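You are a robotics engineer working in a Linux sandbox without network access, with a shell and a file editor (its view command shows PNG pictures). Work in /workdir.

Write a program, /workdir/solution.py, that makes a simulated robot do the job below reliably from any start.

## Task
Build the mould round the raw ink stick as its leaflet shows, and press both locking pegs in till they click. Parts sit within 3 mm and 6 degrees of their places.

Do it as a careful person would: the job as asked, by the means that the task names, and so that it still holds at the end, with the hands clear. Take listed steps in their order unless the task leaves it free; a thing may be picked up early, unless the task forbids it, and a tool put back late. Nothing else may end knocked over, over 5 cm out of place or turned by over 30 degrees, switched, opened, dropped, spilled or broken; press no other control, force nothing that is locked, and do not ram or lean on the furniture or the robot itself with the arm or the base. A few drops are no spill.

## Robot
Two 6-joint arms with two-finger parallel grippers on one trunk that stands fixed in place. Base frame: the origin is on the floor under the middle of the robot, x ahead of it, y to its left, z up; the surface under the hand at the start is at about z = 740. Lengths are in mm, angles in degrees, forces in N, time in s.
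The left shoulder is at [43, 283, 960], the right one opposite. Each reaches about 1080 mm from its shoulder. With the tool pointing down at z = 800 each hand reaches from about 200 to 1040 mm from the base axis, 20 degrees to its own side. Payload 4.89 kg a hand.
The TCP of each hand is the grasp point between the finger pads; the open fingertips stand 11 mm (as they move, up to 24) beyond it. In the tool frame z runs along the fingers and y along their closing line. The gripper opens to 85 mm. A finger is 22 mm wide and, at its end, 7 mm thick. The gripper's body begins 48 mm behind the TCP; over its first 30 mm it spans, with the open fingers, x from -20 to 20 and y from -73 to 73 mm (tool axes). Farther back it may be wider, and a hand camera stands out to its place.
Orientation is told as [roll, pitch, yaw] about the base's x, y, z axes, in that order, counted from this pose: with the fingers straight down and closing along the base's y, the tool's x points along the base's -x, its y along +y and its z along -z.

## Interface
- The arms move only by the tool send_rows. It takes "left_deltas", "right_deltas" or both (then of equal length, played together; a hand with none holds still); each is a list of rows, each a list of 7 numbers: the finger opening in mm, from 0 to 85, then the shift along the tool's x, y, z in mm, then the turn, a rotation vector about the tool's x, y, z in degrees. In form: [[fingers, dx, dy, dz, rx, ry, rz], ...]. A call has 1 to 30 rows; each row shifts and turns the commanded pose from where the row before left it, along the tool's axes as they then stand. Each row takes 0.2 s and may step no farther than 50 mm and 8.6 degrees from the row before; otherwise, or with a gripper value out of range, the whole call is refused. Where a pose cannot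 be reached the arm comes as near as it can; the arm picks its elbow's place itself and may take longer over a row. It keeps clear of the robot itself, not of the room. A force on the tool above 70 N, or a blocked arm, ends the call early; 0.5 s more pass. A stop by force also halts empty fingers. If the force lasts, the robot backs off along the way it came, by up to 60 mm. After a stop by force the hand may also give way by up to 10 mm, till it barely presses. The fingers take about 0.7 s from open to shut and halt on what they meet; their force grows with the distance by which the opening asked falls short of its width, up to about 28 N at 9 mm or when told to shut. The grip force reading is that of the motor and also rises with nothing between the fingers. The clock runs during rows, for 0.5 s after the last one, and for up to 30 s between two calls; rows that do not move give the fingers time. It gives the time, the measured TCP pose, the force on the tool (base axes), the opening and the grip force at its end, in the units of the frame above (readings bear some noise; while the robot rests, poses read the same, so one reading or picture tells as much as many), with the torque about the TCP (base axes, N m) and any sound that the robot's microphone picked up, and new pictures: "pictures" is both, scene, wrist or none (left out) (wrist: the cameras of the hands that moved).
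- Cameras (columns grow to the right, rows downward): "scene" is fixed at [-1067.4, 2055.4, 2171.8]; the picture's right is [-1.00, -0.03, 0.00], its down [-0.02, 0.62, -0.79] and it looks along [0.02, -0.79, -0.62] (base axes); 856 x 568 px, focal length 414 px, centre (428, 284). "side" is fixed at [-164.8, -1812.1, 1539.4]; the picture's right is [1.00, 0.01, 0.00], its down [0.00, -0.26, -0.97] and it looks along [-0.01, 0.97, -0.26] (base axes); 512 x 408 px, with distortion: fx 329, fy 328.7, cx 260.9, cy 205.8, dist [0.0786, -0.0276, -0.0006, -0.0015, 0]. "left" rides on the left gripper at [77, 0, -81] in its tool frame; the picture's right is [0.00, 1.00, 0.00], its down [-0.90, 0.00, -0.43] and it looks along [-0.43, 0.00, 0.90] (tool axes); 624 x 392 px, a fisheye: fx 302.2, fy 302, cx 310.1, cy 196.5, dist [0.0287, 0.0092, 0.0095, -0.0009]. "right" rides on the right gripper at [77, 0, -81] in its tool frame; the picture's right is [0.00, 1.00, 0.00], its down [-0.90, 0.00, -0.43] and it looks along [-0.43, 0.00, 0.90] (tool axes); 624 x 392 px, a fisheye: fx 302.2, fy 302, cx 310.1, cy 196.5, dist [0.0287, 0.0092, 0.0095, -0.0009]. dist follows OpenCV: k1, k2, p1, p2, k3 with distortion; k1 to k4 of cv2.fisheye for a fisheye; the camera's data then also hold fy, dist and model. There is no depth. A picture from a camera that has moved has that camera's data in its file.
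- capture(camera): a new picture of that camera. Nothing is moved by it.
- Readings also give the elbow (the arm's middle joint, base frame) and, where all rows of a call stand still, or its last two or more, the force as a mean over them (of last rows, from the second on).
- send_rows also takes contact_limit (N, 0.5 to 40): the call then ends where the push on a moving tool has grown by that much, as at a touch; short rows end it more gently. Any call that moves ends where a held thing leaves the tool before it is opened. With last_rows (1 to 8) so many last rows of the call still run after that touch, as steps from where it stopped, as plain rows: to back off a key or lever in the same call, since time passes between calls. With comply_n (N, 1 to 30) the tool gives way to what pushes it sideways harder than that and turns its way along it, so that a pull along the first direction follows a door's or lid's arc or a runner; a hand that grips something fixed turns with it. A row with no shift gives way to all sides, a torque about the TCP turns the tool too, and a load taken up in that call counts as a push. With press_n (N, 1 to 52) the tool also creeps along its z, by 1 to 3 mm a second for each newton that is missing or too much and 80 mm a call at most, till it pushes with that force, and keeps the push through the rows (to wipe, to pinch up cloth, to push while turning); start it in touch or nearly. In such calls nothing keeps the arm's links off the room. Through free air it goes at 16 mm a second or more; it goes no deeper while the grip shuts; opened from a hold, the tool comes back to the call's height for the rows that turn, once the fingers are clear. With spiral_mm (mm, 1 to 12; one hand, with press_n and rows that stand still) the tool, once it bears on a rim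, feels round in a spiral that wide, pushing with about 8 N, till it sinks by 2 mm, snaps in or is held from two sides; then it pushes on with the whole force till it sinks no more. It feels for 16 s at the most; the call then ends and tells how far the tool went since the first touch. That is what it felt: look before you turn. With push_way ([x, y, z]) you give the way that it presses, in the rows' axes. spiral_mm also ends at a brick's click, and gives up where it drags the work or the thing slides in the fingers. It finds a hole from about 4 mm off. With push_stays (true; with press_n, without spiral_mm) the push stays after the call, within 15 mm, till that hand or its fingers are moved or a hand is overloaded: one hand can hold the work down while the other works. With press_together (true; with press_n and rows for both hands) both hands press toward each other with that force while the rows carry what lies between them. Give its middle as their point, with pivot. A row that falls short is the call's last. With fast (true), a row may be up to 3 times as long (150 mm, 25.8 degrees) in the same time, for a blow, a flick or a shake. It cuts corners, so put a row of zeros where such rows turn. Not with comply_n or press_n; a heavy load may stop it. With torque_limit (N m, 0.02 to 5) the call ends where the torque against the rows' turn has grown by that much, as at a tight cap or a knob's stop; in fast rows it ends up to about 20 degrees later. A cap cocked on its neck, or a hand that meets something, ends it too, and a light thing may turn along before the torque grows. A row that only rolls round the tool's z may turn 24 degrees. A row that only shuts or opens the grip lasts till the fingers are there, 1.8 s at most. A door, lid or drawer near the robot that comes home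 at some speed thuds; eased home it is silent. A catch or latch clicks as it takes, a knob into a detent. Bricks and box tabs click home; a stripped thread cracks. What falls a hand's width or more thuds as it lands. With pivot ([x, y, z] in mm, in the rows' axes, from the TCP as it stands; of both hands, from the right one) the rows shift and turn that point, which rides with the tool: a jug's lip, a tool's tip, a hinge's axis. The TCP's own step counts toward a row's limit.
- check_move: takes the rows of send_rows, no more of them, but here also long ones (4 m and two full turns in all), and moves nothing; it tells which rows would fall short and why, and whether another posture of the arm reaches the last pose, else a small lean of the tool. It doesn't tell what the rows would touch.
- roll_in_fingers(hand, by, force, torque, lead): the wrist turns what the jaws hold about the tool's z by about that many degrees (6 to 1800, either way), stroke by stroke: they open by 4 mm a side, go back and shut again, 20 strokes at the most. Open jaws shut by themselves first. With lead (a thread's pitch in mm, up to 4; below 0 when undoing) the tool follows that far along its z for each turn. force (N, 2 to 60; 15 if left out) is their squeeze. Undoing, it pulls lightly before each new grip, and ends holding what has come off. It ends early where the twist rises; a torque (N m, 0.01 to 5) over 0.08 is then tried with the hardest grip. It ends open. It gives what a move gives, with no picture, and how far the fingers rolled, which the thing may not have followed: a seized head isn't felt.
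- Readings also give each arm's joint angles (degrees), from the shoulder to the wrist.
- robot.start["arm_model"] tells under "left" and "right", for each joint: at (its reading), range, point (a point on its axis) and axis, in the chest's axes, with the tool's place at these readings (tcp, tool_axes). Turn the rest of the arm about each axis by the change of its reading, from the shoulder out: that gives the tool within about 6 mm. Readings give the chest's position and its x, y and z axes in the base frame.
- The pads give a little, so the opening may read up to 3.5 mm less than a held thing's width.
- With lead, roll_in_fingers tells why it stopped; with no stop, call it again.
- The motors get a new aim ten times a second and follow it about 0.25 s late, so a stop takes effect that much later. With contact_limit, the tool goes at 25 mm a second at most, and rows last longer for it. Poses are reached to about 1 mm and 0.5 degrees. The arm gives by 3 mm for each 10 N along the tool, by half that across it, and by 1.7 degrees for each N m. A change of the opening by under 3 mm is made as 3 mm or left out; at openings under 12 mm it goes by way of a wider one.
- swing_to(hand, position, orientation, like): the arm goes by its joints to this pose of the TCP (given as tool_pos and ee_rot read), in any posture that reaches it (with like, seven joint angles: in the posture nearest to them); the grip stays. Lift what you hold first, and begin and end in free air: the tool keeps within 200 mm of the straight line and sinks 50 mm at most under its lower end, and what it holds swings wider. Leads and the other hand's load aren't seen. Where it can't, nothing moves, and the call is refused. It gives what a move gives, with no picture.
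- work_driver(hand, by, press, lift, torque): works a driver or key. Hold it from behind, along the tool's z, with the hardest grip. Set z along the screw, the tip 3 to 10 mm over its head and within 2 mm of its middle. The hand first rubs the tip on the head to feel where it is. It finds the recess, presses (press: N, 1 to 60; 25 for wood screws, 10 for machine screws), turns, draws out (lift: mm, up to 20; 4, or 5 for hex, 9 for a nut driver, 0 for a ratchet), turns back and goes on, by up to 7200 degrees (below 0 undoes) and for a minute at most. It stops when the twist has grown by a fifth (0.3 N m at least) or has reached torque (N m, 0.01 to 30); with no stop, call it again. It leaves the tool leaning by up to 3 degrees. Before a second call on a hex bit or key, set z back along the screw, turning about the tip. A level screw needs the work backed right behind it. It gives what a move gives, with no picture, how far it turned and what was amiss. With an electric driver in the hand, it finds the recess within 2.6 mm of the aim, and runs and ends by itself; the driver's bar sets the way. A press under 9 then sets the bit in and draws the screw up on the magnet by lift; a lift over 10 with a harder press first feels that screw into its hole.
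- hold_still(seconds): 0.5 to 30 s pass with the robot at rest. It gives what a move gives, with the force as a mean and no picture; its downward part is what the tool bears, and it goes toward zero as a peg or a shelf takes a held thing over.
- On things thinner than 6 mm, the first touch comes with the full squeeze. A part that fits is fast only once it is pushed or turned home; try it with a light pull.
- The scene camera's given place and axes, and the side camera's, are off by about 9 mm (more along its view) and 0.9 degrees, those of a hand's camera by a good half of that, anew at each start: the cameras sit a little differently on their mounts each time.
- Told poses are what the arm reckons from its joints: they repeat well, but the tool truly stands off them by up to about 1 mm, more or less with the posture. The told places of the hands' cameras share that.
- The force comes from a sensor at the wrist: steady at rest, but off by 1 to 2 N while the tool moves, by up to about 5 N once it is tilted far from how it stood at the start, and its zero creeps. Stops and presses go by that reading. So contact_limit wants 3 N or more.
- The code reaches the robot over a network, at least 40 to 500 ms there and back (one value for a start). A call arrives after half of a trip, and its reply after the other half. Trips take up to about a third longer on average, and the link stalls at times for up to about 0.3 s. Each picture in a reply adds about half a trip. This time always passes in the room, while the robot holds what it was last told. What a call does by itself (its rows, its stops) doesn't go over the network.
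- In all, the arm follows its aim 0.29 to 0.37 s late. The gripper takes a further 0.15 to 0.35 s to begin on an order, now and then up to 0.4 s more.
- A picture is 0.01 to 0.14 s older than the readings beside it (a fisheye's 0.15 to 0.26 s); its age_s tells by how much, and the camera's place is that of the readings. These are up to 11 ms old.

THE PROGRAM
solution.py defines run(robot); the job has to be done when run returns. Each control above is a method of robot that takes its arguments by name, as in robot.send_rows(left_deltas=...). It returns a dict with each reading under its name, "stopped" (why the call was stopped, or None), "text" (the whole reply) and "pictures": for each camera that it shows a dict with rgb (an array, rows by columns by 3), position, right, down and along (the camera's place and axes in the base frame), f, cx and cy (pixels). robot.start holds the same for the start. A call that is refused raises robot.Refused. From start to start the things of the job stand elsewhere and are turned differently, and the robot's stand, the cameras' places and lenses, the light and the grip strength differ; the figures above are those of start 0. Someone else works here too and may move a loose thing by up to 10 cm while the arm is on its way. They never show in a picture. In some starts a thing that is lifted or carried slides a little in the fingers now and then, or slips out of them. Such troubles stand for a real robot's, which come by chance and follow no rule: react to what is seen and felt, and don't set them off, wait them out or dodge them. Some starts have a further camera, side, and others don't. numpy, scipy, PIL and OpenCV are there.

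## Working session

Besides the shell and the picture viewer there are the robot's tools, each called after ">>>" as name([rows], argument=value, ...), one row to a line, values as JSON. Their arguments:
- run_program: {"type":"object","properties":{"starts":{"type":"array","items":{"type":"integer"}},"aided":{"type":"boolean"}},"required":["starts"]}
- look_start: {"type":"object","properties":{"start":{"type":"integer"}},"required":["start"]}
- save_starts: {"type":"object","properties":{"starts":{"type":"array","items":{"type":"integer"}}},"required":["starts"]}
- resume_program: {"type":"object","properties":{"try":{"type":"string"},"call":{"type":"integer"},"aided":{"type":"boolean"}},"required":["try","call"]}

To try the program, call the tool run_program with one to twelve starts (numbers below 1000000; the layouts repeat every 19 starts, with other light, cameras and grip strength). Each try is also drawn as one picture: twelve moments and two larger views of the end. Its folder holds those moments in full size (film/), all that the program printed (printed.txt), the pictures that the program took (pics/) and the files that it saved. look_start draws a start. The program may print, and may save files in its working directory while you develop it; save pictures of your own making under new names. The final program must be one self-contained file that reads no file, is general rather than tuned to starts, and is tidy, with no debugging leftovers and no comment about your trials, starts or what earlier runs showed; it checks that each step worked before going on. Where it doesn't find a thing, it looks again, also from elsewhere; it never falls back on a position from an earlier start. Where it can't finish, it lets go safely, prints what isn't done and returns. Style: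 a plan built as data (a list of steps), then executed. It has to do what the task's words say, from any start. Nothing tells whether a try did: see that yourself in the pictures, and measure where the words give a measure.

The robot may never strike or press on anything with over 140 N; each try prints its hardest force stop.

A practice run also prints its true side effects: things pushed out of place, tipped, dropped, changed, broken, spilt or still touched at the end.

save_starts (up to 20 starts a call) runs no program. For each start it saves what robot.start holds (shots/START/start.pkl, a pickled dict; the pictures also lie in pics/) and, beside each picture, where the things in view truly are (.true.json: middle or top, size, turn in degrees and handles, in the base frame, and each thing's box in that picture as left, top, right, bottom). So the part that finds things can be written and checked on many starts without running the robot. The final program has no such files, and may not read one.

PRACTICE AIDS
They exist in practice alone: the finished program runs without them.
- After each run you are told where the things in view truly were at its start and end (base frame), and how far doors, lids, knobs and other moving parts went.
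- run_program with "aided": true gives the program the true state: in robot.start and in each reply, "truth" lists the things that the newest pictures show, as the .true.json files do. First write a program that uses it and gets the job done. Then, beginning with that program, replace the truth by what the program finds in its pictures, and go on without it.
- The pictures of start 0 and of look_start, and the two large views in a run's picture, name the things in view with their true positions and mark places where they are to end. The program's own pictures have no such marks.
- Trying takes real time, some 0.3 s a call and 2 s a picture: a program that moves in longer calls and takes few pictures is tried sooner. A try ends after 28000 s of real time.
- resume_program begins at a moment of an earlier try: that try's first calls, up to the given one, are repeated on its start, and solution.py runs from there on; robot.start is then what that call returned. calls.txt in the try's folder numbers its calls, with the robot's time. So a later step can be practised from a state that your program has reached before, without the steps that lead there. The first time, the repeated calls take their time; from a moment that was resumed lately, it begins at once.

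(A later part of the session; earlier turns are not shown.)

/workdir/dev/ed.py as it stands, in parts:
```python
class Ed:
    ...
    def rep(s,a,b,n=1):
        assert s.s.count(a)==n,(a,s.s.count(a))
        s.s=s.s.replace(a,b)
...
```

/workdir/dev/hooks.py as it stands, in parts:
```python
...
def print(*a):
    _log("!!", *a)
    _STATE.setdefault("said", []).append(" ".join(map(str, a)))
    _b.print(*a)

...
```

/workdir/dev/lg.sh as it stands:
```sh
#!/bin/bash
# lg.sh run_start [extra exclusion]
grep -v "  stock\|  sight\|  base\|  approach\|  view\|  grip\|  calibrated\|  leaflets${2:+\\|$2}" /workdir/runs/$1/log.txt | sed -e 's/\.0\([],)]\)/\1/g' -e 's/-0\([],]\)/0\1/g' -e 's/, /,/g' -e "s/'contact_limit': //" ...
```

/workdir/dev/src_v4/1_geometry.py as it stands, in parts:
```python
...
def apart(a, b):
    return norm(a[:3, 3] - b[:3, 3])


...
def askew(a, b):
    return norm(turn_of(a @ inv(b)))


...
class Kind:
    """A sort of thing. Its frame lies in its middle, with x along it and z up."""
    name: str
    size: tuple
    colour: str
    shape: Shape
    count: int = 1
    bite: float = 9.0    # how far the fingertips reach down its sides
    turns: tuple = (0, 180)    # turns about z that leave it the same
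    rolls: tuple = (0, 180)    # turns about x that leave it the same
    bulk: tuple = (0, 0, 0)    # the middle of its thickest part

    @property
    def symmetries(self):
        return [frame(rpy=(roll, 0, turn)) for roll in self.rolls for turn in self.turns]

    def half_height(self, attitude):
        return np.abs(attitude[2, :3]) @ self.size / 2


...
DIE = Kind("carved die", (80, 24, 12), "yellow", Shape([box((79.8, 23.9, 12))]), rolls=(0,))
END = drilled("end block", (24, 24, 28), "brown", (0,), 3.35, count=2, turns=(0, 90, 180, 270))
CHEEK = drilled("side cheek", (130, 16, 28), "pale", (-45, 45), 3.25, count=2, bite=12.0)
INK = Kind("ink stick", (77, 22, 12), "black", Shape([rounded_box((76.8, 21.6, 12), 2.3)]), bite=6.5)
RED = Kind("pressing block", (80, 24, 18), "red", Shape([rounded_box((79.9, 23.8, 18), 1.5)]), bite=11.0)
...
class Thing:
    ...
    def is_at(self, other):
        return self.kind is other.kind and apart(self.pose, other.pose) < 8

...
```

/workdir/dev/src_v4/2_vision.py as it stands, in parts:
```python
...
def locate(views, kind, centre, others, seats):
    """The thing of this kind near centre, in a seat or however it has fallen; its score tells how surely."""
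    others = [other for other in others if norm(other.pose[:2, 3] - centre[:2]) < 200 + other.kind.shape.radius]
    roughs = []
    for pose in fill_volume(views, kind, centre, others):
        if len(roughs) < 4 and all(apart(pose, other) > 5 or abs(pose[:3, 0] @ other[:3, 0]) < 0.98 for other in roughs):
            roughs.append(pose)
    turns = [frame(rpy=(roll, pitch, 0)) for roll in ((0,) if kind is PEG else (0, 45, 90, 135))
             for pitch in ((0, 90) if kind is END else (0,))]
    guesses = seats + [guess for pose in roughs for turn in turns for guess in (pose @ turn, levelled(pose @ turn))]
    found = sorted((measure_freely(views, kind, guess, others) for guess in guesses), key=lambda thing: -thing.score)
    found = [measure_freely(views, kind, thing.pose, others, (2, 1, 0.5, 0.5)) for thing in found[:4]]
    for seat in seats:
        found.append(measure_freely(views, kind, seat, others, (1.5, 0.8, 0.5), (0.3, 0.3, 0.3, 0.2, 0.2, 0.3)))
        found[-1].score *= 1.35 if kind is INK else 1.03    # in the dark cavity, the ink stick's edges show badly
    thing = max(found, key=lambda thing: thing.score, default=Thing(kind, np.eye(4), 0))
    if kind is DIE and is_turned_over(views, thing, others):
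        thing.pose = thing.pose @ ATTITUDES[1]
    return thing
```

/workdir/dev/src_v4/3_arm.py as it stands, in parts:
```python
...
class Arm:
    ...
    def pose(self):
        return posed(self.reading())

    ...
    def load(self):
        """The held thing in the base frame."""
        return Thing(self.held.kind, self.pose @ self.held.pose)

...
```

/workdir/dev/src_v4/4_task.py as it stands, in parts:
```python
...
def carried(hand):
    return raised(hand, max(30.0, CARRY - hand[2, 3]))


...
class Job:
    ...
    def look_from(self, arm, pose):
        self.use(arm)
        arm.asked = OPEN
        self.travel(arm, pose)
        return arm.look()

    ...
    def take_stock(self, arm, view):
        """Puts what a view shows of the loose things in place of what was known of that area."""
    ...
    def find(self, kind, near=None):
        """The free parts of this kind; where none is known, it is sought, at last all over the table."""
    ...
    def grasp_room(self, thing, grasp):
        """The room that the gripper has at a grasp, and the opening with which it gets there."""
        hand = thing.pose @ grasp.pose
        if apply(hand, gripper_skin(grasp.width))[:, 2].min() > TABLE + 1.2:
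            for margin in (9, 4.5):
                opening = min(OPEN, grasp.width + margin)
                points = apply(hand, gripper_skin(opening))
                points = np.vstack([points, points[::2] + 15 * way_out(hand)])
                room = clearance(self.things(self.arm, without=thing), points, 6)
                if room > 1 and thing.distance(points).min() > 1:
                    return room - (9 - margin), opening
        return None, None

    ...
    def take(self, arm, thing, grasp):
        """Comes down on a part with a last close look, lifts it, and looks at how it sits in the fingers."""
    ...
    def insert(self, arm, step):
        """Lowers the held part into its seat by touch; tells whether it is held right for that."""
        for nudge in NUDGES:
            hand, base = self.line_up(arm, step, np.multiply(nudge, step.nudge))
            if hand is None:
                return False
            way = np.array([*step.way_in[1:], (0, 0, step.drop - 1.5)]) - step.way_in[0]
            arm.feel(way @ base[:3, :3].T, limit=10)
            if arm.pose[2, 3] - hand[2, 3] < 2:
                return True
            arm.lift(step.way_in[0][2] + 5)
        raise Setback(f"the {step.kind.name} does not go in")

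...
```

```bash
cd /workdir && grep -n "" runs/019_start206/log.txt | sed -n '/set the first end block/,/set the second end/p' | grep -v "  base\|  approach\|  grip\|  hyp" | sed -e 's/\.0\([],)]\)/\1/g' -e 's/, /,/g' | cut -c1-420 | head -60
```

```text
53:> fit [set the first end block]
54:  view24 t=204.7 right [773.1,-149.7,885.4,-0.3,0,23.5] open 85.2
55:  stock ['pressing block:1.00@[729,136,67]','side cheek:1.00@[692,-267,6]','yoke:1.00@[603,-86,70]','ink stick:1.00@[505,-179,111]','side cheek:0.99@[666,-385,31]','locking peg:0.97@[481,-320,-122]','end block:0.97@[773,-150,24]','peg holder:0.96@[568,-297,90]','locking peg:0.94@[494,-31,100]','end block:0.94@[496,112,98]']
56:> take [right,end block:0.97@[773,-149.8,753.9,0,-0,23.9],grasp(w24.0 m0 c0 [0,0,28.8,0,-0,0])]
57:  view25 t=209.2 right [772.5,-149.4,812.3,0.2,-0,24] open 33.6
58:  measure take end block:0.00@[777.2,-150.1,754,0,-0,24] from [773,-149.8,753.9,0,-0,23.9]
59:!! set the first end block: the end block does not lie as it did
60:> recover [set the first end block]
61:> hunt [end block:0.97@[773,-149.8,753.9,0,-0,23.9]]
62:  view26 t=216.9 right [792.4,-150.1,915.4,-0.2,20,0.1] open 85.2
63:  view27 t=223.9 right [794,-206.6,883.8,0.1,-14.8,109.9] open 85.2
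64:  view28 t=229.8 right [711.4,-185.2,878,0.1,-20.1,29.9] open 85.2
65:  view29 t=235.3 right [712.1,-114.7,878,0.1,-19.8,-30.2] open 85.2
66:  view30 t=241.2 right [793,-93.9,883.1,0,-15.1,-109.8] open 85.2
67:  stock ['pressing block:1.00@[730,136,67]','yoke:1.00@[603,-86,70]','ink stick:1.00@[505,-179,111]','side cheek:0.99@[692,-266,6]','side cheek:0.98@[666,-385,31]','locking peg:0.97@[481,-320,-122]','peg holder:0.96@[568,-297,90]','locking peg:0.94@[494,-31,100]','end block:0.94@[496,112,98]','end block:0.91@[787,-84,16]']
68:  located end block:0.90@[786.2,-83.4,753.5,0.4,-0.1,-74.5] in [view26,view27,view28,view29,view30] (11s) TRUE []
69:> note [end block:0.90@[786.2,-83.4,753.5,0.4,-0.1,-74.5]]
70:> review [[view26,view27,view28,view29,view30]]
71:  reviewed carved die:0.80@[697.5,-99.7,765.2,0.1,-0.1,90.1] from [697.3,-99.7,765.1,-0,-0,90.1]
72:> fit [set the first end block]
73:  view31 t=253.1 right [496.1,111.6,884.7,0,-0,8.3] open 85.2
74:  stock ['end block:1.00@[496,112,9]','ink stick:1.00@[504,-179,111]','pressing block:1.00@[729,136,66]','yoke:1.00@[603,-86,70]','side cheek:0.99@[692,-266,6]','side cheek:0.98@[666,-385,31]','locking peg:0.97@[481,-320,-122]','peg holder:0.96@[568,-297,90]','end block:0.90@[786,-83,-74]','locking peg:0.89@[493,-31,101]']
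75:  view32 t=260.4 right [496,111.5,884.7,0.1,-0.1,99.1] open 85.2
76:  stock ['pressing block:1.00@[729,136,66]','ink stick:1.00@[504,-179,111]','yoke:1.00@[603,-86,70]','side cheek:0.99@[692,-266,6]','side cheek:0.98@[666,-385,31]','locking peg:0.97@[481,-320,-122]','peg holder:0.96@[568,-297,90]','end block:0.94@[496,112,98]','end block:0.90@[786,-83,-74]','locking peg:0.89@[493,-31,101]']
77:  view33 t=267.7 right [495.9,111.5,884.7,0,-0,8] open 85.2
78:  stock ['ink stick:1.00@[504,-179,111]','pressing block:1.00@[729,136,66]','yoke:1.00@[603,-86,70]','side cheek:0.99@[692,-266,6]','side cheek:0.98@[666,-385,31]','end block:0.98@[496,112,9]','locking peg:0.97@[481,-320,-122]','peg holder:0.96@[568,-297,90]','locking peg:0.91@[493,-31,101]','end block:0.90@[786,-83,-74]']
79:  view34 t=275.1 right [495.8,111.5,884.8,0.1,-0.1,99.1] open 85.2
80:  stock ['pressing block:1.00@[729,136,66]','ink stick:1.00@[504,-179,111]','yoke:1.00@[603,-86,70]','side cheek:0.99@[692,-266,6]','side cheek:0.98@[666,-385,31]','locking peg:0.97@[481,-320,-122]','peg holder:0.96@[568,-297,90]','end block:0.94@[496,112,98]','locking peg:0.91@[493,-31,101]','end block:0.90@[786,-83,-74]']
81:  view35 t=282.6 right [496.4,112.1,884.8,0.1,0,7.9] open 85.2
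82:  stock ['ink stick:1.00@[504,-178,111]','pressing block:1.00@[729,136,66]','yoke:1.00@[603,-86,70]','side cheek:0.99@[692,-266,6]','side cheek:0.98@[666,-385,31]','locking peg:0.97@[481,-320,-122]','peg holder:0.96@[568,-297,90]','end block:0.94@[496,112,9]','locking peg:0.91@[493,-31,101]','end block:0.90@[786,-83,-74]']
83:  view36 t=289.8 right [496.3,112,884.9,0.2,-0.2,98.6] open 85.2
84:  stock ['ink stick:1.00@[504,-178,111]','yoke:1.00@[603,-86,70]','pressing block:0.99@[729,136,66]','side cheek:0.99@[692,-266,6]','side cheek:0.98@[666,-385,31]','locking peg:0.97@[481,-320,-122]','peg holder:0.96@[568,-297,90]','end block:0.95@[496,112,98]','locking peg:0.91@[493,-31,101]','end block:0.90@[786,-83,-74]']
85:!! set the first end block: the end block was not found where it had been seen
86:> recover [set the first end block]
87:> hunt [end block:1.00@[496.3,112,884.9,0.2,-0.2,98.6]]
88:  view37 t=297.0 right [515.4,112,915.3,-0.2,20,-0.1] open 85.2
89:  view38 t=303.8 right [517,55.4,883.4,0.2,-15,109.9] open 85.2
90:  view39 t=309.9 right [435.1,76.1,877.8,0.1,-20,30] open 85.2
91:  view40 t=315.2 right [435,147.4,877.7,0,-19.9,-29.9] open 85.2
92:  view41 t=321.1 right [516.7,169,883.5,0.2,-15.3,-110.3] open 85.2
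93:  stock ['ink stick:1.00@[504,-179,111]','yoke:1.00@[603,-86,70]','pressing block:0.99@[729,136,66]','side cheek:0.99@[692,-266,6]','side cheek:0.98@[666,-385,31]','locking peg:0.97@[481,-320,-122]','end block:0.96@[497,112,9]','peg holder:0.96@[568,-297,90]','locking peg:0.91@[494,-31,101]','end block:0.90@[786,-83,-74]']
94:  located end block:0.13@[697.2,-46.7,773.3,0,-0,90.1] in [view37,view38,view39,view40,view41] (7s) TRUE []
95:> fit [set the first end block]
96:  view42 t=337.0 right [496.4,111.6,884.7,0.1,-0.1,99.2] open 85.2
97:  stock ['pressing block:1.00@[728,136,66]','ink stick:1.00@[504,-179,111]','yoke:1.00@[603,-86,70]','side cheek:0.99@[692,-266,6]','side cheek:0.98@[666,-385,31]','end block:0.98@[496,112,98]','locking peg:0.97@[481,-320,-122]','peg holder:0.96@[568,-297,90]','locking peg:0.91@[494,-31,101]','end block:0.90@[786,-83,-74]']
98:  view43 t=344.0 right [496.3,111.5,884.7,0,-0,8.4] open 85.2
99:  stock ['ink stick:1.00@[504,-178,111]','pressing block:1.00@[729,136,66]','yoke:1.00@[603,-86,70]','end block:0.99@[496,112,10]','side cheek:0.99@[692,-266,6]','side cheek:0.98@[666,-385,31]','locking peg:0.97@[481,-320,-122]','peg holder:0.96@[568,-297,90]','locking peg:0.92@[493,-31,102]','end block:0.90@[786,-83,-74]']
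100:  view44 t=351.1 right [496.2,111.5,884.7,0.1,-0.1,99.4] open 85.2
101:  stock ['end block:1.00@[496,112,9]','pressing block:1.00@[728,136,66]','ink stick:1.00@[504,-178,111]','yoke:1.00@[603,-86,70]','side cheek:0.99@[692,-266,6]','side cheek:0.98@[666,-385,31]','locking peg:0.97@[481,-320,-122]','peg holder:0.96@[568,-297,90]','locking peg:0.92@[493,-31,102]','end block:0.90@[786,-83,-74]']
102:> take [right,end block:1.00@[496.2,111.9,753.9,0,0,8.9],grasp(w24.0 m0 c0 [0,0,28.8,0,-0,90])]
103:  view45 t=355.9 right [496.5,111.8,812.8,0.2,-0,98.8] open 32.4
104:  measure take end block:0.98@[496.2,111.8,753.7,0,0,8.6] from [496.2,111.9,753.9,0,0,8.9]
105:  send t=362.3 {'contact_limit': 7} -> None [] at [496.5,111.7,782.6,0.2,-0,98.8] aimz 782.4 F [0.4,0.3,0.4] open 32.4
107:  view46 t=367.2 right [496.3,111.7,802.8,0.2,-0,98.8] open 24.0
109:  held end block:1.00@[0.1,-0.1,-29.4,0,-0,-90]
110:  taken end block:1.00@[0.1,-0.1,-29.4,0,-0,-90]
111:> line_up [right,set the first end block,[0,0]]
112:  view47 t=374.8 right [697.1,-153.4,839.8,0,0.4,90] open 24.0
114:  held end block:1.00@[0.2,-0.1,-29.5,0,-0.1,-90]
117:  view48 t=378.6 right [697.2,-153.2,823.3,0,-0.1,90] open 24.0
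```

```bash
cd /workdir && for s in 202 208; do echo == $s; dev/lg.sh 019_start$s "  hyp\|  held\|  taken\|  measure take" | cut -c1-200 | grep -B2 -A7 "> re \[" | head -50; done; echo; grep -h "measure fit" runs/019_*/log.txt | sed -e 's/@.*//' | awk -F: '{k=$1; v[k]=v[k]" "$2} END{for(k in v) print k, v[k]}'
```

```text
== 202
  send t=452.4 {10} -> None [] at [697.7,-49.5,813.8,0.3,0,-89.3] aimz 811.7 F [0,0.1,4.6] open 23.7
  measure fit pressing block:0.66@[696.6,-48.2,794.6,0.1,-0.1,90.2] from [696.9,-49.5,791.9,-0.1,0,90.1]
> re [[60,61,62,63,64]]
  reed end block:0.54@[699.2,-103.1,772.8,-5.9,1.7,88.2] from [697.3,-102.8,772.8,-0.1,0,90.1]
  located end block:0.63@[699.2,-103.2,772.7,-177.8,5.2,179.4] in [60,61,62,63,64] (8s) TRUE []
  reed end block:0.62@[698.7,3.7,772.9,-5.1,-1.2,91.7] from [697.1,3.2,772.8,-0.1,0,90.1]
  reed side cheek:0.93@[718.1,-50.1,773.4,0.7,0,90.2] from [718.1,-49.8,772.8,-0.1,0,90.1]
  reed side cheek:0.88@[676.2,-49.5,773.2,-1.4,0,90] from [676.3,-49.9,772.8,-0.1,0,90.1]
  reed pressing block:0.86@[698.2,-49.7,792.7,0.8,-0.3,90.6] from [697.2,-49.8,791.8,-0.1,0,90.1]
> fit [lay the yoke on the posts]
--
  located locking peg:0.85@[763.5,-13.1,749.5,-175.1,-1.1,132.8] in [83,84,85,86,87] (3s) TRUE []
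> note [locking peg:0.85@[763.5,-13.1,749.5,-175.1,-1.1,132.8]]
> re [[83,84,85,86,87]]
  reed side cheek:0.78@[717.7,-49.7,773.5,0.5,0,90] from [717.9,-49.6,773.4,0,-0.1,90]
  reed side cheek:0.87@[676,-49.2,773.6,-1,-0.1,89.9] from [676.1,-49.6,773.4,0,-0.1,90]
  reed yoke:0.83@[696.6,-49.9,808.4,0.5,0,90.1] from [697,-49.6,808.4,0,-0.1,90]
  reed locking peg:0.99@[696.9,-132.5,810.8,-149.8,89,-59.1] from [696.9,-132.6,810.3,14.1,89.9,104.1]
> fit [stick the second peg in]
> take [right,locking peg:0.93@[763.6,-12.8,749.5,0,0,132.5],grasp(w19.0 m1 c16 [-12,0,22,0,0,0])]
  send t=699.9 {7} -> None [] at [771.9,-22.1,771.2,0.1,-0.2,132.7] aimz 771.4 F [-0.1,0.5,0.5] open 28.5
--
  send t=792.5 {38} -> None ['heard: snap'] at [697.3,33.7,855.9,-0.1,-0.3,-0.2] aimz 839.6 F [-7.4,-3.8,32.3] open 0.0
> inspect [check the finished mould]
> re [[98,99,100,101,102]]
  reed side cheek:0.89@[717.8,-49.9,773.8,1.5,0.1,90] from [717.9,-49.6,773.4,0,-0.1,90]
  reed side cheek:0.62@[677.2,-49.1,772.4,-2,-0.2,90] from [676.1,-49.6,773.4,0,-0.1,90]
  reed yoke:0.76@[696.5,-49.9,808.2,0.3,-0.1,90.1] from [697,-49.6,808.4,0,-0.1,90]
  reed locking peg:0.96@[697,-132.6,810.8,-122.8,88.4,-34.8] from [696.9,-132.6,810.3,14.1,89.9,104.1]
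  reed locking peg:0.91@[696.6,33.3,810.9,137.5,88.3,-135.8] from [697,33.4,810.5,14.1,89.9,104.1]
== 208
  send t=224.5 {10} -> None [] at [697.4,-3.2,803.2,0.1,0,-89.8] aimz 801.6 F [-1.2,-0.1,3.9] open 24.0
  measure fit end block:0.24@[697.5,-3.2,773.1,0.2,-0.2,89.8] from [697.2,-3.2,773.7,0,0,90.2]
> re [[30,31,32,33,34]]
  reed carved die:0.95@[696.9,50,766.3,0,0.1,90.1] from [697.1,50,765.8,0,0,90.2]
  reed end block:0.75@[697.5,-2.6,774.1,0.3,-0.3,89.8] from [697.2,-3,773.8,0,0,90.2]
> fit [set the second end block]
> take [left,end block:0.99@[779.4,283.6,753.9,0,0,11.7],grasp(w24.0 m0 c0 [0,0,28.8,0,0,90])]
  send t=279.0 {7} -> None [] at [779.7,284.4,782.3,0.2,-0.2,101.6] aimz 782.5 F [-0.5,-0.2,0.4] open 32.8
> line_up [left,set the second end block,[0,0]]
  send t=303.6 {10} -> None [] at [697.4,102,802.5,0.2,0.2,-90.1] aimz 801.0 F [-0.1,0.6,4.6] open 24.0
--
  send t=695.3 {38} -> None ['heard: snap'] at [698.3,133,856.6,0.1,-0.2,-0.1] aimz 839.9 F [-5.3,-4.9,29.5] open 0.0
> inspect [check the finished mould]
> re [[84,85,86,87,88]]
  reed side cheek:0.87@[717.9,49.5,774.3,1.6,0,90.1] from [718.5,50.2,774,0,-0.1,90.1]
  reed side cheek:0.50@[677.4,50.5,773,0.6,0,90.1] from [676.7,50.1,773.9,0,-0.1,90.1]
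  located side cheek:0.76@[676.5,50.4,774,0,-0.1,90.2] in [84,85,86,87,88] (9s) TRUE []
  reed yoke:0.71@[697.7,50.5,808.9,0.2,0,90.1] from [697.5,50.1,808.9,0,-0.1,90.1]
  reed locking peg:0.93@[697.4,-33.1,811.5,86.7,89.2,-179.6] from [697.6,-32.9,810.9,-39.8,89.9,50.2]
  reed locking peg:0.90@[697.2,133.2,811.5,76.4,89.6,172.3] from [697.4,133.1,811,-39.8,89.9,50.2]

  measure fit yoke  1.00 0.98 1.00 1.00 0.99 1.00 0.99 1.00 0.99 1.00
  measure fit pressing block  0.83 0.76 0.66 0.69 0.91 0.74 0.86 0.88 0.86 0.82
  measure fit ink stick  0.74 0.59 0.81 0.69 0.60 0.58 0.49 0.41 0.57 0.50
  measure fit carved die  0.86 0.94 0.91 0.91 0.96 0.94 0.98 0.85 0.92 0.86
  measure fit side cheek  1.00 1.00 1.00 1.00 1.00 1.00 1.00 1.00 1.00 1.00 1.00 0.94 1.00 1.00 1.00 1.00 0.99 0.99 1.00 0.96
  measure fit end block  0.78 0.66 0.83 0.50 0.78 0.70 0.41 0.70 0.76 0.68 0.53 0.61 0.78 0.76 0.68 0.57 0.24 0.66 0.68 0.68
  measure fit locking peg  0.75 0.85 0.94 0.95 0.82 0.88 0.83 0.89 0.94 0.84 0.93 0.89 0.85 0.93 0.84 0.88 0.78 0.79 0.84 0.82
```

```bash
cd /workdir && dev/lg.sh 019_start207 "  hyp\|  held\|  taken\|  measure take" | cut -c1-260 | sed -n '/first peg in/,$p' | head -60; dev/lg.sh 019_start209 "  hyp\|  held\|  taken\|  measure take" | cut -c1-260 | grep -A12 FOLLOW
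```

```text
> fit [stick the first peg in]
> take [right,locking peg:0.87@[812.5,-204.5,749.5,0,0,-152.4],grasp(w44.0 m1 c21 [0,0,19.7,0,0,90])]
  send t=565.9 {7} -> None [] at [812.6,-204.3,770,0,0.1,-62.4] aimz 769.4 F [-1.1,0.4,0.9] open 53.2
> line_up [right,stick the first peg in,[0,0]]
> set_down [right,stick the first peg in]
  FOLLOW the locking peg slipped from the fingers from [812.6,-204.5,789.6,0,0,-62.5] to [660.2,-60,804.9,-0.1,0,90.1] at [724.7,-122,812.2,-0.1,0,25.4] doubt [0.24,0.24,0.24,0.04,0.04,0.03] joints [13.6,43,0,80.7,123.7,90.1,-11.8] F [-0.8,0.5,-0.6] stopped in
!! stick the first peg in: the locking peg slipped from the fingers
> recover [stick the first peg in]
> hunt [locking peg:1.00@[724.7,-121.8,791.8,0,0,-64.7]]
  located locking peg:0.91@[714.8,-31.5,749.9,3.8,-0.8,102] in [71,72,73,74,75] (3s) TRUE []
> note [locking peg:0.91@[714.8,-31.5,749.9,3.8,-0.8,102]]
> re [[71,72,73,74,75]]
  reed side cheek:0.82@[776.6,-50.5,774,-0.7,0,89.6] from [776.5,-50.4,773.5,-0.1,0,89.9]
  reed yoke:0.96@[797.1,-50.9,808.9,-0.8,-0.1,90.3] from [797.3,-50.5,808.6,-0.1,0,89.9]
> fit [stick the first peg in]
> take [right,locking peg:0.77@[714.9,-31.9,749.4,0,0,101.9],grasp(w7.6 m1 c16 [16,0,22.1,0,0,180])]
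  send t=626.9 {7} -> None [] at [711.3,-16.2,771.4,0.1,0,-79] aimz 771.6 F [-1.3,-0.4,0.2] open 16.8
> line_up [right,stick the first peg in,[0,0]]
> set_down [right,stick the first peg in]
  send t=645.0 {5} -> None [] at [668.1,-46.4,771.3,0.2,-0.1,-120.1] aimz 769.3 F [-1.1,0.2,4.6] open 8.0
> note [locking peg:1.00@[660,-60,749.5,0,0,60]]
> take [right,locking peg:0.95@[660.8,-60.1,749.5,0,0,59.6],grasp(w19 m0 c0 [-24.5,0,17,0,45,180])]
  send t=666.5 {7} -> None [] at [648.8,-81.3,767.1,-0.3,45,-120.7] aimz 766.5 F [-0.9,-0.7,0.7] open 28.4
> line_up [right,stick the first peg in,[0,0]]
  send t=689.3 {10} -> None [] at [779.2,-133.3,845.9,0,-45.3,0] aimz 844.0 F [-2.4,0.4,6.4] open 18.8
  measure fit locking peg:0.84@[797.2,-133.1,821.5,-170.6,89.2,-80.7] from [796.7,-133.3,820.7,-85.3,89.9,4.6]
> press [press the first peg home]
  send t=703.7 {4} -> stopped in row 18 (right hand): the force on the tool changed by as mu [] at [797.8,-134,866.3,0.1,-0.1,-0.1] aimz 866.3 F [-1,0.3,0.1] open 0.0
  send t=710.7 {38} -> None ['heard: snap'] at [797.7,-134,856,0.1,-0.4,0] aimz 839.3 F [-7.4,-2.8,31.7] open 0.0
> fit [stick the second peg in]
> take [right,locking peg:0.73@[856.2,-27.7,749.5,0,0,-99.5],grasp(w44.0 m1 c23 [0,7,19.7,0,0,90])]
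  send t=730.5 {7} -> None [] at [862.9,-28.9,770.1,-0.2,0,-7.7] aimz 769.3 F [-1.3,-0.2,0.1] open 53.2
> line_up [right,stick the second peg in,[0,0]]
> set_down [right,stick the second peg in]
  send t=751.5 {5} -> None [] at [660.6,-53.6,769.3,0,0.1,90.4] aimz 768.1 F [-0.8,0.2,3] open 44.4
> note [locking peg:1.00@[660,-60,749.5,0,0,0]]
> take [right,locking peg:0.95@[660.1,-60.2,749.5,0,0,-2],grasp(w19 m0 c0 [-24.5,0,17,0,45,180])]
  send t=773.7 {7} -> None [] at [635.4,-59.4,766.7,-0.3,45.3,178] aimz 766.5 F [-1.9,-0.1,1.7] open 28.4
> line_up [right,stick the second peg in,[0,0]]
  send t=801.2 {10} -> None [] at [780,32.4,845.4,0.1,-45.3,-0.2] aimz 843.5 F [-1.9,-0.4,5.8] open 18.8
  measure fit locking peg:0.88@[797.1,32.7,821,174.9,89.5,-95] from [796.9,32.7,820.5,-80,89.9,10]
> press [press the second peg home]
  send t=815.5 {4} -> stopped in row 18 (right hand): the force on the tool changed by as mu [] at [798.1,32.3,866.8,0,-0.2,-0.2] aimz 866.8 F [0.1,1,1.1] open 0.0
  send t=822.4 {38} -> None ['heard: snap'] at [798.2,32.5,856.2,0,-0.6,-0.2] aimz 839.8 F [-4.6,-3.6,29.9] open 0.0
> inspect [check the finished mould]
> re [[96,97,98,99,100]]
  reed side cheek:0.69@[818.3,-50.2,774.1,0.7,-0.1,90] from [818.3,-50.5,773.6,-0.1,0,89.9]
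  reed side cheek:0.73@[777.1,-50.6,773.6,-1.7,0.1,89.6] from [776.5,-50.4,773.5,-0.1,0,89.9]
  reed yoke:0.79@[797.1,-50.9,808.5,-0.4,0,90.1] from [797.3,-50.5,808.6,-0.1,0,89.9]
  reed locking peg:0.96@[797.3,-133.5,811.3,-32.5,89.7,58.4] from [797.1,-133.5,810.6,-86.3,89.9,3.6]
  reed locking peg:0.85@[797.1,32.1,811.2,160.8,86.7,-116.6] from [797.5,32.5,810.6,-86.3,89.9,3.6]
  FOLLOW the pressing block slipped from the fingers from [596.6,257.1,790.2,0,0,-31.1] to [747.3,50.2,839.1,0.1,0.1,-89.8] at [600.2,251.9,809.2,-0.1,0.1,-32.7] doubt [0.24,0.24,0.24,0.04,0.04,0.04] joints [42.2,62,0,44,105.9,89.9,74.9] F [-0.8,-0.1,-0.4] sto
!! put in the pressing block: the pressing block slipped from the fingers
> recover [put in the pressing block]
> hunt [pressing block:1.00@[600.2,251.8,787.8,0.1,-0.1,147.2]]
  located pressing block:0.96@[597.7,256.9,749.2,0.8,0.3,-31.1] in [67,68,69,70,71] (3s) TRUE []
> note [pressing block:0.96@[597.7,256.9,749.2,0.8,0.3,-31.1]]
> fit [put in the pressing block]
> take [right,pressing block:0.90@[598,256.4,748.9,0,0,148.9],grasp(w24.0 m0 c0 [0,0,21.8,0,0,180])]
  send t=538.3 {7} -> None [] at [597.9,256.7,770,-0.1,0,-31.5] aimz 770.4 F [-0.8,-0.5,0.5] open 33.2
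> line_up [right,put in the pressing block,[0,0]]
  send t=555.7 {10} -> None [] at [747.3,50.5,813.8,-0.1,-0.1,-90.2] aimz 812.6 F [-1.4,-0.5,4.5] open 23.5
  measure fit pressing block:0.82@[747.4,50.7,792.4,-0.2,1,89.5] from [747.1,50.1,792.5,-0.1,0,90.1]
> fit [lay the yoke on the posts]
--
  FOLLOW the yoke slipped from the fingers from [663.1,82.7,786.3,0,-0.1,-74.6] to [747.2,49.7,857.8,0.1,0.2,-90] at [662.6,83.3,854.3,0.1,0,-74.7] doubt [0.24,0.24,0.24,0.04,0.04,0.04] joints [30.1,47.3,0,65.5,112.9,90.1,104.8] F [-0.6,-0.7,-0.2] stopped in r
!! lay the yoke on the posts: the yoke slipped from the fingers
> recover [lay the yoke on the posts]
> hunt [yoke:1.00@[662.6,83.7,833.1,-0.1,0.2,105.4]]
  located yoke:0.75@[659.2,84.1,745.8,-0.5,0.1,100.4] in [81,82,83,84,85] (12s) TRUE []
> note [yoke:0.75@[659.2,84.1,745.8,-0.5,0.1,100.4]]
> re [[81,82,83,84,85]]
  reed end block:0.79@[748.8,-2.2,773.7,-4.4,-1.5,90.8] from [747.4,-2.8,773.6,-0.1,0,90.1]
  reed end block:0.68@[747.8,103.3,774,-3.9,-0.2,89.4] from [747.2,103.2,773.7,-0.1,0,90.1]
  reed side cheek:0.66@[768.1,50.4,774,0.6,0.1,90] from [768.2,50.2,773.7,-0.1,0,90.1]
  reed side cheek:0.79@[725.9,50.6,774,-0.4,0,90.1] from [726.4,50.1,773.6,-0.1,0,90.1]
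  reed pressing block:0.85@[746.5,50.3,794.1,5.2,-0.6,90.1] from [747.3,50.2,792.6,-0.1,0,90.1]
> fit [lay the yoke on the posts]
```

```bash
cd /workdir && ls runs | tr '\n' ' '; echo; dev/lg.sh $(cd runs; ls -d *start108) "  hyp\|  held\|  taken" | cut -c1-260 | grep -B8 -A10 "slipped" | head -50; grep -h "FOLLOW.*slipped\|!!.*slipped" runs/01[2-9]*/log.txt | cut -c1-220
```

```text
002_start3 003_start0 004_start0 005_start0 008_start0 009_start0 009_start1 009_start2 009_start3 010_start1 010_start4 011_start1 011_start6 012_start100 012_start101 012_start102 012_start103 013_start104 013_start105 013_start106 013_start107 013_start108 013_start109 013_start110 013_start111 014_start1 014_start3 015_start106 015_start112 015_start113 015_start114 015_start115 015_start118 016_start36 017_start4 018_start4 019_start200 019_start201 019_start202 019_start203 019_start204 019_start205 019_start206 019_start207 019_start208 019_start209 
> fit [lay the carved die on its pins]
> take [left,carved die:0.88@[578.1,384,746.1,0,0,150.5],grasp(w24.0 m0 c0 [0,0,20.8,0,0,180])]
  measure take carved die:1.00@[578.6,384.1,746.1,0,0,150.5] from [578.1,384,746.1,0,0,150.5]
  send t=166.2 {7} -> None [] at [578.8,384.2,767.2,0.1,0.1,-29.3] aimz 766.9 F [0.1,-0.3,0.1] open 33.2
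> line_up [left,lay the carved die on its pins,[0,0]]
!! lay the carved die on its pins: the carved die slipped from the fingers
> recover [lay the carved die on its pins]
> hunt [carved die:1.00@[697.6,50.1,811.4,-0.1,0.2,89.9]]
  located carved die:0.88@[697,51.1,766,-0.3,-0.1,90.2] in [21,22,23,24,25] (1s) TRUE []
> note [carved die:0.88@[697,51.1,766,-0.3,-0.1,90.2]]
> re [[21,22,23,24,25]]
> fit [lay the carved die on its pins]
  measure fit carved die:0.82@[697.2,50.8,765.9,0.2,0.1,90.3] from [697.4,50.5,765.5,0,-0.1,90.1]
> fit [set the first end block]
> take [left,end block:1.00@[822.8,373.7,753.9,0,0,27.9],grasp(w24.0 m0 c0 [0,0,28.8,0,0,90])]
  measure take end block:1.00@[822.7,373.7,753.8,0,0,28.1] from [822.8,373.7,753.9,0,0,27.9]
--
> line_up [right,set the second side cheek,[0,0]]
  send t=475.6 {10} -> None [] at [676.5,50.4,800.4,-0.1,-0.1,-89.8] aimz 798.9 F [-1.6,-0.7,3.8] open 16.0
  measure fit side cheek:0.99@[676.3,51.1,774.5,0,-0.1,90.3] from [676,50.8,774.2,0,-0.1,90]
> fit [put in the ink stick]
> take [left,ink stick:0.99@[766.5,237,745.9,0,0,70.9],grasp(w22.0 m0 c0 [0,0,23.4,0,0,180])]
  measure take ink stick:1.00@[766.5,236.8,745.8,0,0,70.8] from [766.5,237,745.9,0,0,70.9]
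  send t=506.2 {7} -> None [] at [766.7,236.8,769.3,0,-0.1,-109.3] aimz 769.2 F [0.4,-0.3,0.1] open 30.8
> line_up [left,put in the ink stick,[0,0]]
!! put in the ink stick: the ink stick slipped from the fingers
> recover [put in the ink stick]
> hunt [ink stick:1.00@[766.6,236.6,819.4,-0.1,0.1,70.7]]
  located ink stick:0.99@[765.9,236.9,746.3,175.6,-0.1,-109.3] in [60,61,62,63,64] (4s) TRUE []
> note [ink stick:0.99@[765.9,236.9,746.3,175.6,-0.1,-109.3]]
> fit [put in the ink stick]
> take [left,ink stick:0.99@[765.9,236.9,746.3,-4.4,-0.1,-109.3],grasp(w22.0 m0 c0 [0,0,23.4,0,0,180])]
  measure take ink stick:0.99@[765.6,237.1,746.2,-4.4,-0.1,-109.2] from [765.9,236.9,746.3,-4.4,-0.1,-109.3]
  send t=567.1 {7} -> None [] at [767.4,236.9,769.5,4.3,0.3,70.8] aimz 769.7 F [-0.6,-0.1,-0.7] open 31.2
> line_up [left,put in the ink stick,[0,0]]
  send t=587.1 {10} -> None [] at [696.9,51.1,811.8,-0.1,0,-89.9] aimz 811.9 F [-0.1,-0.4,0.5] open 21.6
--
  reed side cheek:0.96@[717.9,50.5,773.8,0.1,0,90.3] from [718,51,773.5,0,-0.1,90.1]
  reed side cheek:0.88@[676.4,51.2,773.9,-0.3,-0.1,90.3] from [676.2,50.9,773.5,0,-0.1,90.1]
  reed ink stick:0.75@[696.1,50.7,778.6,0,-1.2,90.8] from [697.1,50.9,777.5,0,-0.1,90.1]
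> fit [put in the pressing block]
> take [left,pressing block:0.89@[498.6,54.9,748.9,0,0,172.1],grasp(w24.0 m0 c0 [0,0,21.8,0,0,180])]
  measure take pressing block:1.00@[498.9,54.8,748.7,0,0,172.3] from [498.6,54.9,748.9,0,0,172.1]
  send t=643.8 {7} -> None [] at [499.1,55,770.6,-0.2,-0.1,-7.7] aimz 770.5 F [-0.1,-0.4,-0.4] open 33.6
> line_up [left,put in the pressing block,[0,0]]
!! put in the pressing block: the pressing block slipped from the fingers
> recover [put in the pressing block]
> hunt [pressing block:1.00@[498.6,55.3,816.2,-0.2,0.1,172.3]]
  located pressing block:0.92@[503.1,69.6,751.9,-90.1,-0.4,162.5] in [76,77,78,79,80] (3s) TRUE []
> note [pressing block:0.92@[503.1,69.6,751.9,-90.1,-0.4,162.5]]
!! put in the ink stick: the ink stick slipped from the fingers
!! lay the yoke on the posts: the yoke slipped from the fingers
!! lay the carved die on its pins: the carved die slipped from the fingers
!! put in the ink stick: the ink stick slipped from the fingers
!! put in the pressing block: the pressing block slipped from the fingers
!! stick the first peg in: the locking peg slipped from the fingers
!! set the second end block: the end block slipped from the fingers
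!! set the second end block: the end block slipped from the fingers
!! set the first end block: the end block slipped from the fingers
!! put in the ink stick: the ink stick slipped from the fingers
!! stick the first peg in: the locking peg slipped from the fingers
!! stick the first peg in: the locking peg slipped from the fingers
!! set the second end block: the end block slipped from the fingers
!! set the second side cheek: the side cheek slipped from the fingers
!! lay the carved die on its pins: the carved die slipped from the fingers
  FOLLOW the locking peg slipped from the fingers from [812.2, -202.6, 789.4, 0.0, 0.0, -62.1] to [629.6, -30.2, 804.9, -0.0, 0.0, 90.1] at [702.7, -99.0, 811.5, -0.2, 0.0, 29.5] doubt [0.24, 0.24, 0.24, 0.05, 0.05, 0.05
!! stick the first peg in: the locking peg slipped from the fingers
  FOLLOW the locking peg slipped from the fingers from [812.6, -204.5, 789.6, 0.0, 0.0, -62.5] to [660.2, -60.0, 804.9, -0.1, 0.0, 90.1] at [724.7, -122.0, 812.2, -0.1, -0.0, 25.4] doubt [0.24, 0.24, 0.24, 0.04, 0.04, 0.
!! stick the first peg in: the locking peg slipped from the fingers
  FOLLOW the pressing block slipped from the fingers from [596.6, 257.1, 790.2, -0.0, 0.0, -31.1] to [747.3, 50.2, 839.1, 0.1, 0.1, -89.8] at [600.2, 251.9, 809.2, -0.1, 0.1, -32.7] doubt [0.24, 0.24, 0.24, 0.04, 0.04, 0
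!! put in the pressing block: the pressing block slipped from the fingers
  FOLLOW the yoke slipped from the fingers from [663.1, 82.7, 786.3, -0.0, -0.1, -74.6] to [747.2, 49.7, 857.8, 0.1, 0.2, -90.0] at [662.6, 83.3, 854.3, 0.1, -0.0, -74.7] doubt [0.24, 0.24, 0.24, 0.04, 0.04, 0.04] joints
!! lay the yoke on the posts: the yoke slipped from the fingers
```

```bash
cd /workdir && dev/lg.sh 013_start108 "  hyp\|  held\|  taken" | cut -c1-260 | sed -n '/stick the first peg/,$p' | head -14; python3 - <<'EOF'
import pickle, numpy as np
L=pickle.load(open('dev/layouts.pkl','rb'))
print(type(L), len(L))
x=L[0] if isinstance(L,list) else next(iter(L.values()))
print(x if not isinstance(x,dict) else list(x.items())[:3])
EOF
```

```text
> fit [stick the first peg in]
> take [left,locking peg:0.91@[494.7,-38.6,749.5,0,0,89.6],grasp(w19.0 m1 c16 [-8,0,22,0,0,180])]
  measure take locking peg:0.77@[494.7,-39,749.5,0,0,90.1] from [494.7,-38.6,749.5,0,0,89.6]
  send t=965.5 {7} -> None [] at [494.1,-47.1,771.1,-0.1,0.2,-89.8] aimz 771.5 F [-0.3,0.3,-0.5] open 28.4
> line_up [left,stick the first peg in,[0,0]]
> set_down [left,stick the first peg in]
!! stick the first peg in: the locking peg slipped from the fingers
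> recover [stick the first peg in]
> hunt [locking peg:1.00@[527.3,30.7,863.4,0.1,0.2,27.9]]
  located locking peg:0.02@[696.9,-32,817.7,-179.9,81.6,-91] in [108,109,110,111,112] (1s) TRUE []
> fit [stick the first peg in]
> take [left,locking peg:0.96@[587.4,185.9,749.5,0,0,65.9],grasp(w19 m0 c0 [-24.5,0,17,0,45,180])]
  measure take locking peg:0.94@[587.5,185.8,749.5,0,0,65.5] from [587.4,185.9,749.5,0,0,65.9]
  send t=1026.7 {7} -> None [] at [577.8,162.9,766.8,-0.1,44.9,-114.6] aimz 766.5 F [0.3,0.6,0.6] open 28.4
<class 'dict'> 19
[{'name': 'carved die', 'centre': [679.0, 339.0, 746.0], 'size': [80.0, 24.0, 12.0], 'yaw': 40.0, 'tilt': 0, 'foot_top_z': [740.0, 752.0], 'box': [59, 241, 73, 245]}, {'name': 'end block', 'centre': [530.0, 227.0, 754.0], 'size': [24.0, 24.0, 28.0], 'yaw': 111.0, 'tilt': 0, 'foot_top_z': [740.0, 768.0], 'box': [93, 237, 98, 242]}, {'name': 'side cheek', 'centre': [740.0, -293.0, 754.0], 'size': [130.0, 16.0, 28.0], 'yaw': -49.0, 'tilt': 0, 'foot_top_z': [740.0, 768.0]}, {'name': 'end block', 'centre': [476.0, 5.0, 754.0], 'size': [24.0, 24.0, 28.0], 'yaw': -178.0, 'tilt': 0, 'foot_top_z': [740.0, 768.0]}, {'name': 'side cheek', 'centre': [725.0, -179.0, 754.0], 'size': [130.0, 16.0, 28.0], 'yaw': -29.0, 'tilt': 0, 'foot_top_z': [740.0, 768.0], 'box': [106, 220, 113, 227]}, {'name': 'raw ink stick', 'centre': [529.0, 165.0, 746.0], 'size': [77.0, 22.0, 12.0], 'yaw': 13.0, 'tilt': 0, 'foot_top_z': [740.0, 752.0], 'box': [97, 237, 107, 240]}, {'name': 'red pressing block', 'centre': [734.0, 187.0, 749.0], 'size': [80.0, 24.0, 18.0], 'yaw': -89.0, 'tilt': 0, 'foot_top_z': [740.0, 758.0], 'box': [70, 234, 80, 239]}, {'name': 'mould yoke', 'centre': [600.0, 121.0, 746.0], 'size': [192.0, 26.0, 12.0], 'yaw': 89.0, 'tilt': 0, 'foot_top_z': [740.0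, 752.0], 'box': [86, 231, 107, 240]}, {'name': 'blue locking peg', 'centre': [542.0, -57.0, 749.0], 'size': [19.0, 19.0, 44.0], 'yaw': 179.0, 'tilt': 90, 'foot_top_z': [738.0, 760.0]}, {'name': 'blue locking peg', 'centre': [510.0, -298.0, 749.0], 'size': [19.0, 19.0, 44.0], 'yaw': -163.0, 'tilt': 90, 'foot_top_z': [740.0, 759.0]}, {'name': 'peg holder', 'centre': [567.0, -198.0, 756.0], 'size': [100.0, 44.0, 32.0], 'yaw': -90.0, 'tilt': 0, 'foot_top_z': [740.0, 772.0]}, {'name': 'brass brush cap', 'centre': [620.0, 485.0, 761.0], 'size': [13.0, 13.0, 42.0], 'yaw': -90.0, 'tilt': 0, 'foot_top_z': [740.0, 782.0]}, {'name': 'cork stopper', 'centre': [697.0, 487.0, 751.0], 'size': [40.0, 40.0, 22.0], 'yaw': -90.0, 'tilt': 0, 'foot_top_z': [740.0, 762.0], 'box': [43, 247, 50, 252]}, {'name': 'mould leaflet', 'centre': [906.0, -17.0, 873.0], 'size': [420.0, 193.0, 265.0], 'yaw': -91.0, 'tilt': 0, 'foot_top_z': [740.0, 1005.0], 'box': [45, 193, 102, 237]}]
```

```bash
cd /workdir && cat > /tmp/e1.py <<'EOF'
import sys; sys.path.insert(0,'dev')
from ed import Ed
with Ed('src/4_task.py') as rep:
    rep("if arm.pose[2, 3] - hand[2, 3] < 2:", "if arm.pose[2, 3] - hand[2, 3] < (step.way_in[-1][2] - step.drop) / 4:")
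    rep("""            hand = thing.pose @ grasp.pose
            if thing in self.fallen or (looked is not None and arm is self.arm
                                        and apart(hand, looked) < 20 and askew(hand, looked) < 20):
                self.take(arm, thing, grasp)
                return arm
            self.take_stock(arm, self.look_from(arm, carried(hand)))
            things, looked = self.find(step.kind, near=thing.pose), hand
""","""            if thing in self.fallen or (looked and thing.is_at(looked) and arm is self.arm):
                self.take(arm, thing, grasp)
                return arm
            self.take_stock(arm, self.look_from(arm, carried(thing.pose @ grasp.pose)))
            things, looked = self.find(step.kind, near=thing.pose), thing
""")
with Ed('src/2_vision.py') as rep:
    rep("        found[-1].score *= 1.35 if kind is INK else 1.03    # in the dark cavity, the ink stick's edges show badly\n",
        "        found[-1].score *= kind.faintness\n")
with Ed('src/1_geometry.py') as rep:
    rep("    bulk: tuple = (0, 0, 0)    # the middle of its thickest part\n",
        "    bulk: tuple = (0, 0, 0)    # the middle of its thickest part\n    faintness: float = 1.03    # how much worse its edges show in its seat than in the open\n")
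    rep("count=2, turns=(0, 90, 180, 270))", "count=2, turns=(0, 90, 180, 270), faintness=1.15)")
    rep("2.3)]), bite=6.5)", "2.3)]), bite=6.5, faintness=1.35)")
EOF
python3 /tmp/e1.py && ./build.sh 0; df -h /workdir | tail -1; du -sh runs
```

```text
1782 solution.py
/dev/vda        252G  4.9G   77G   6% /
3.1G	runs
```

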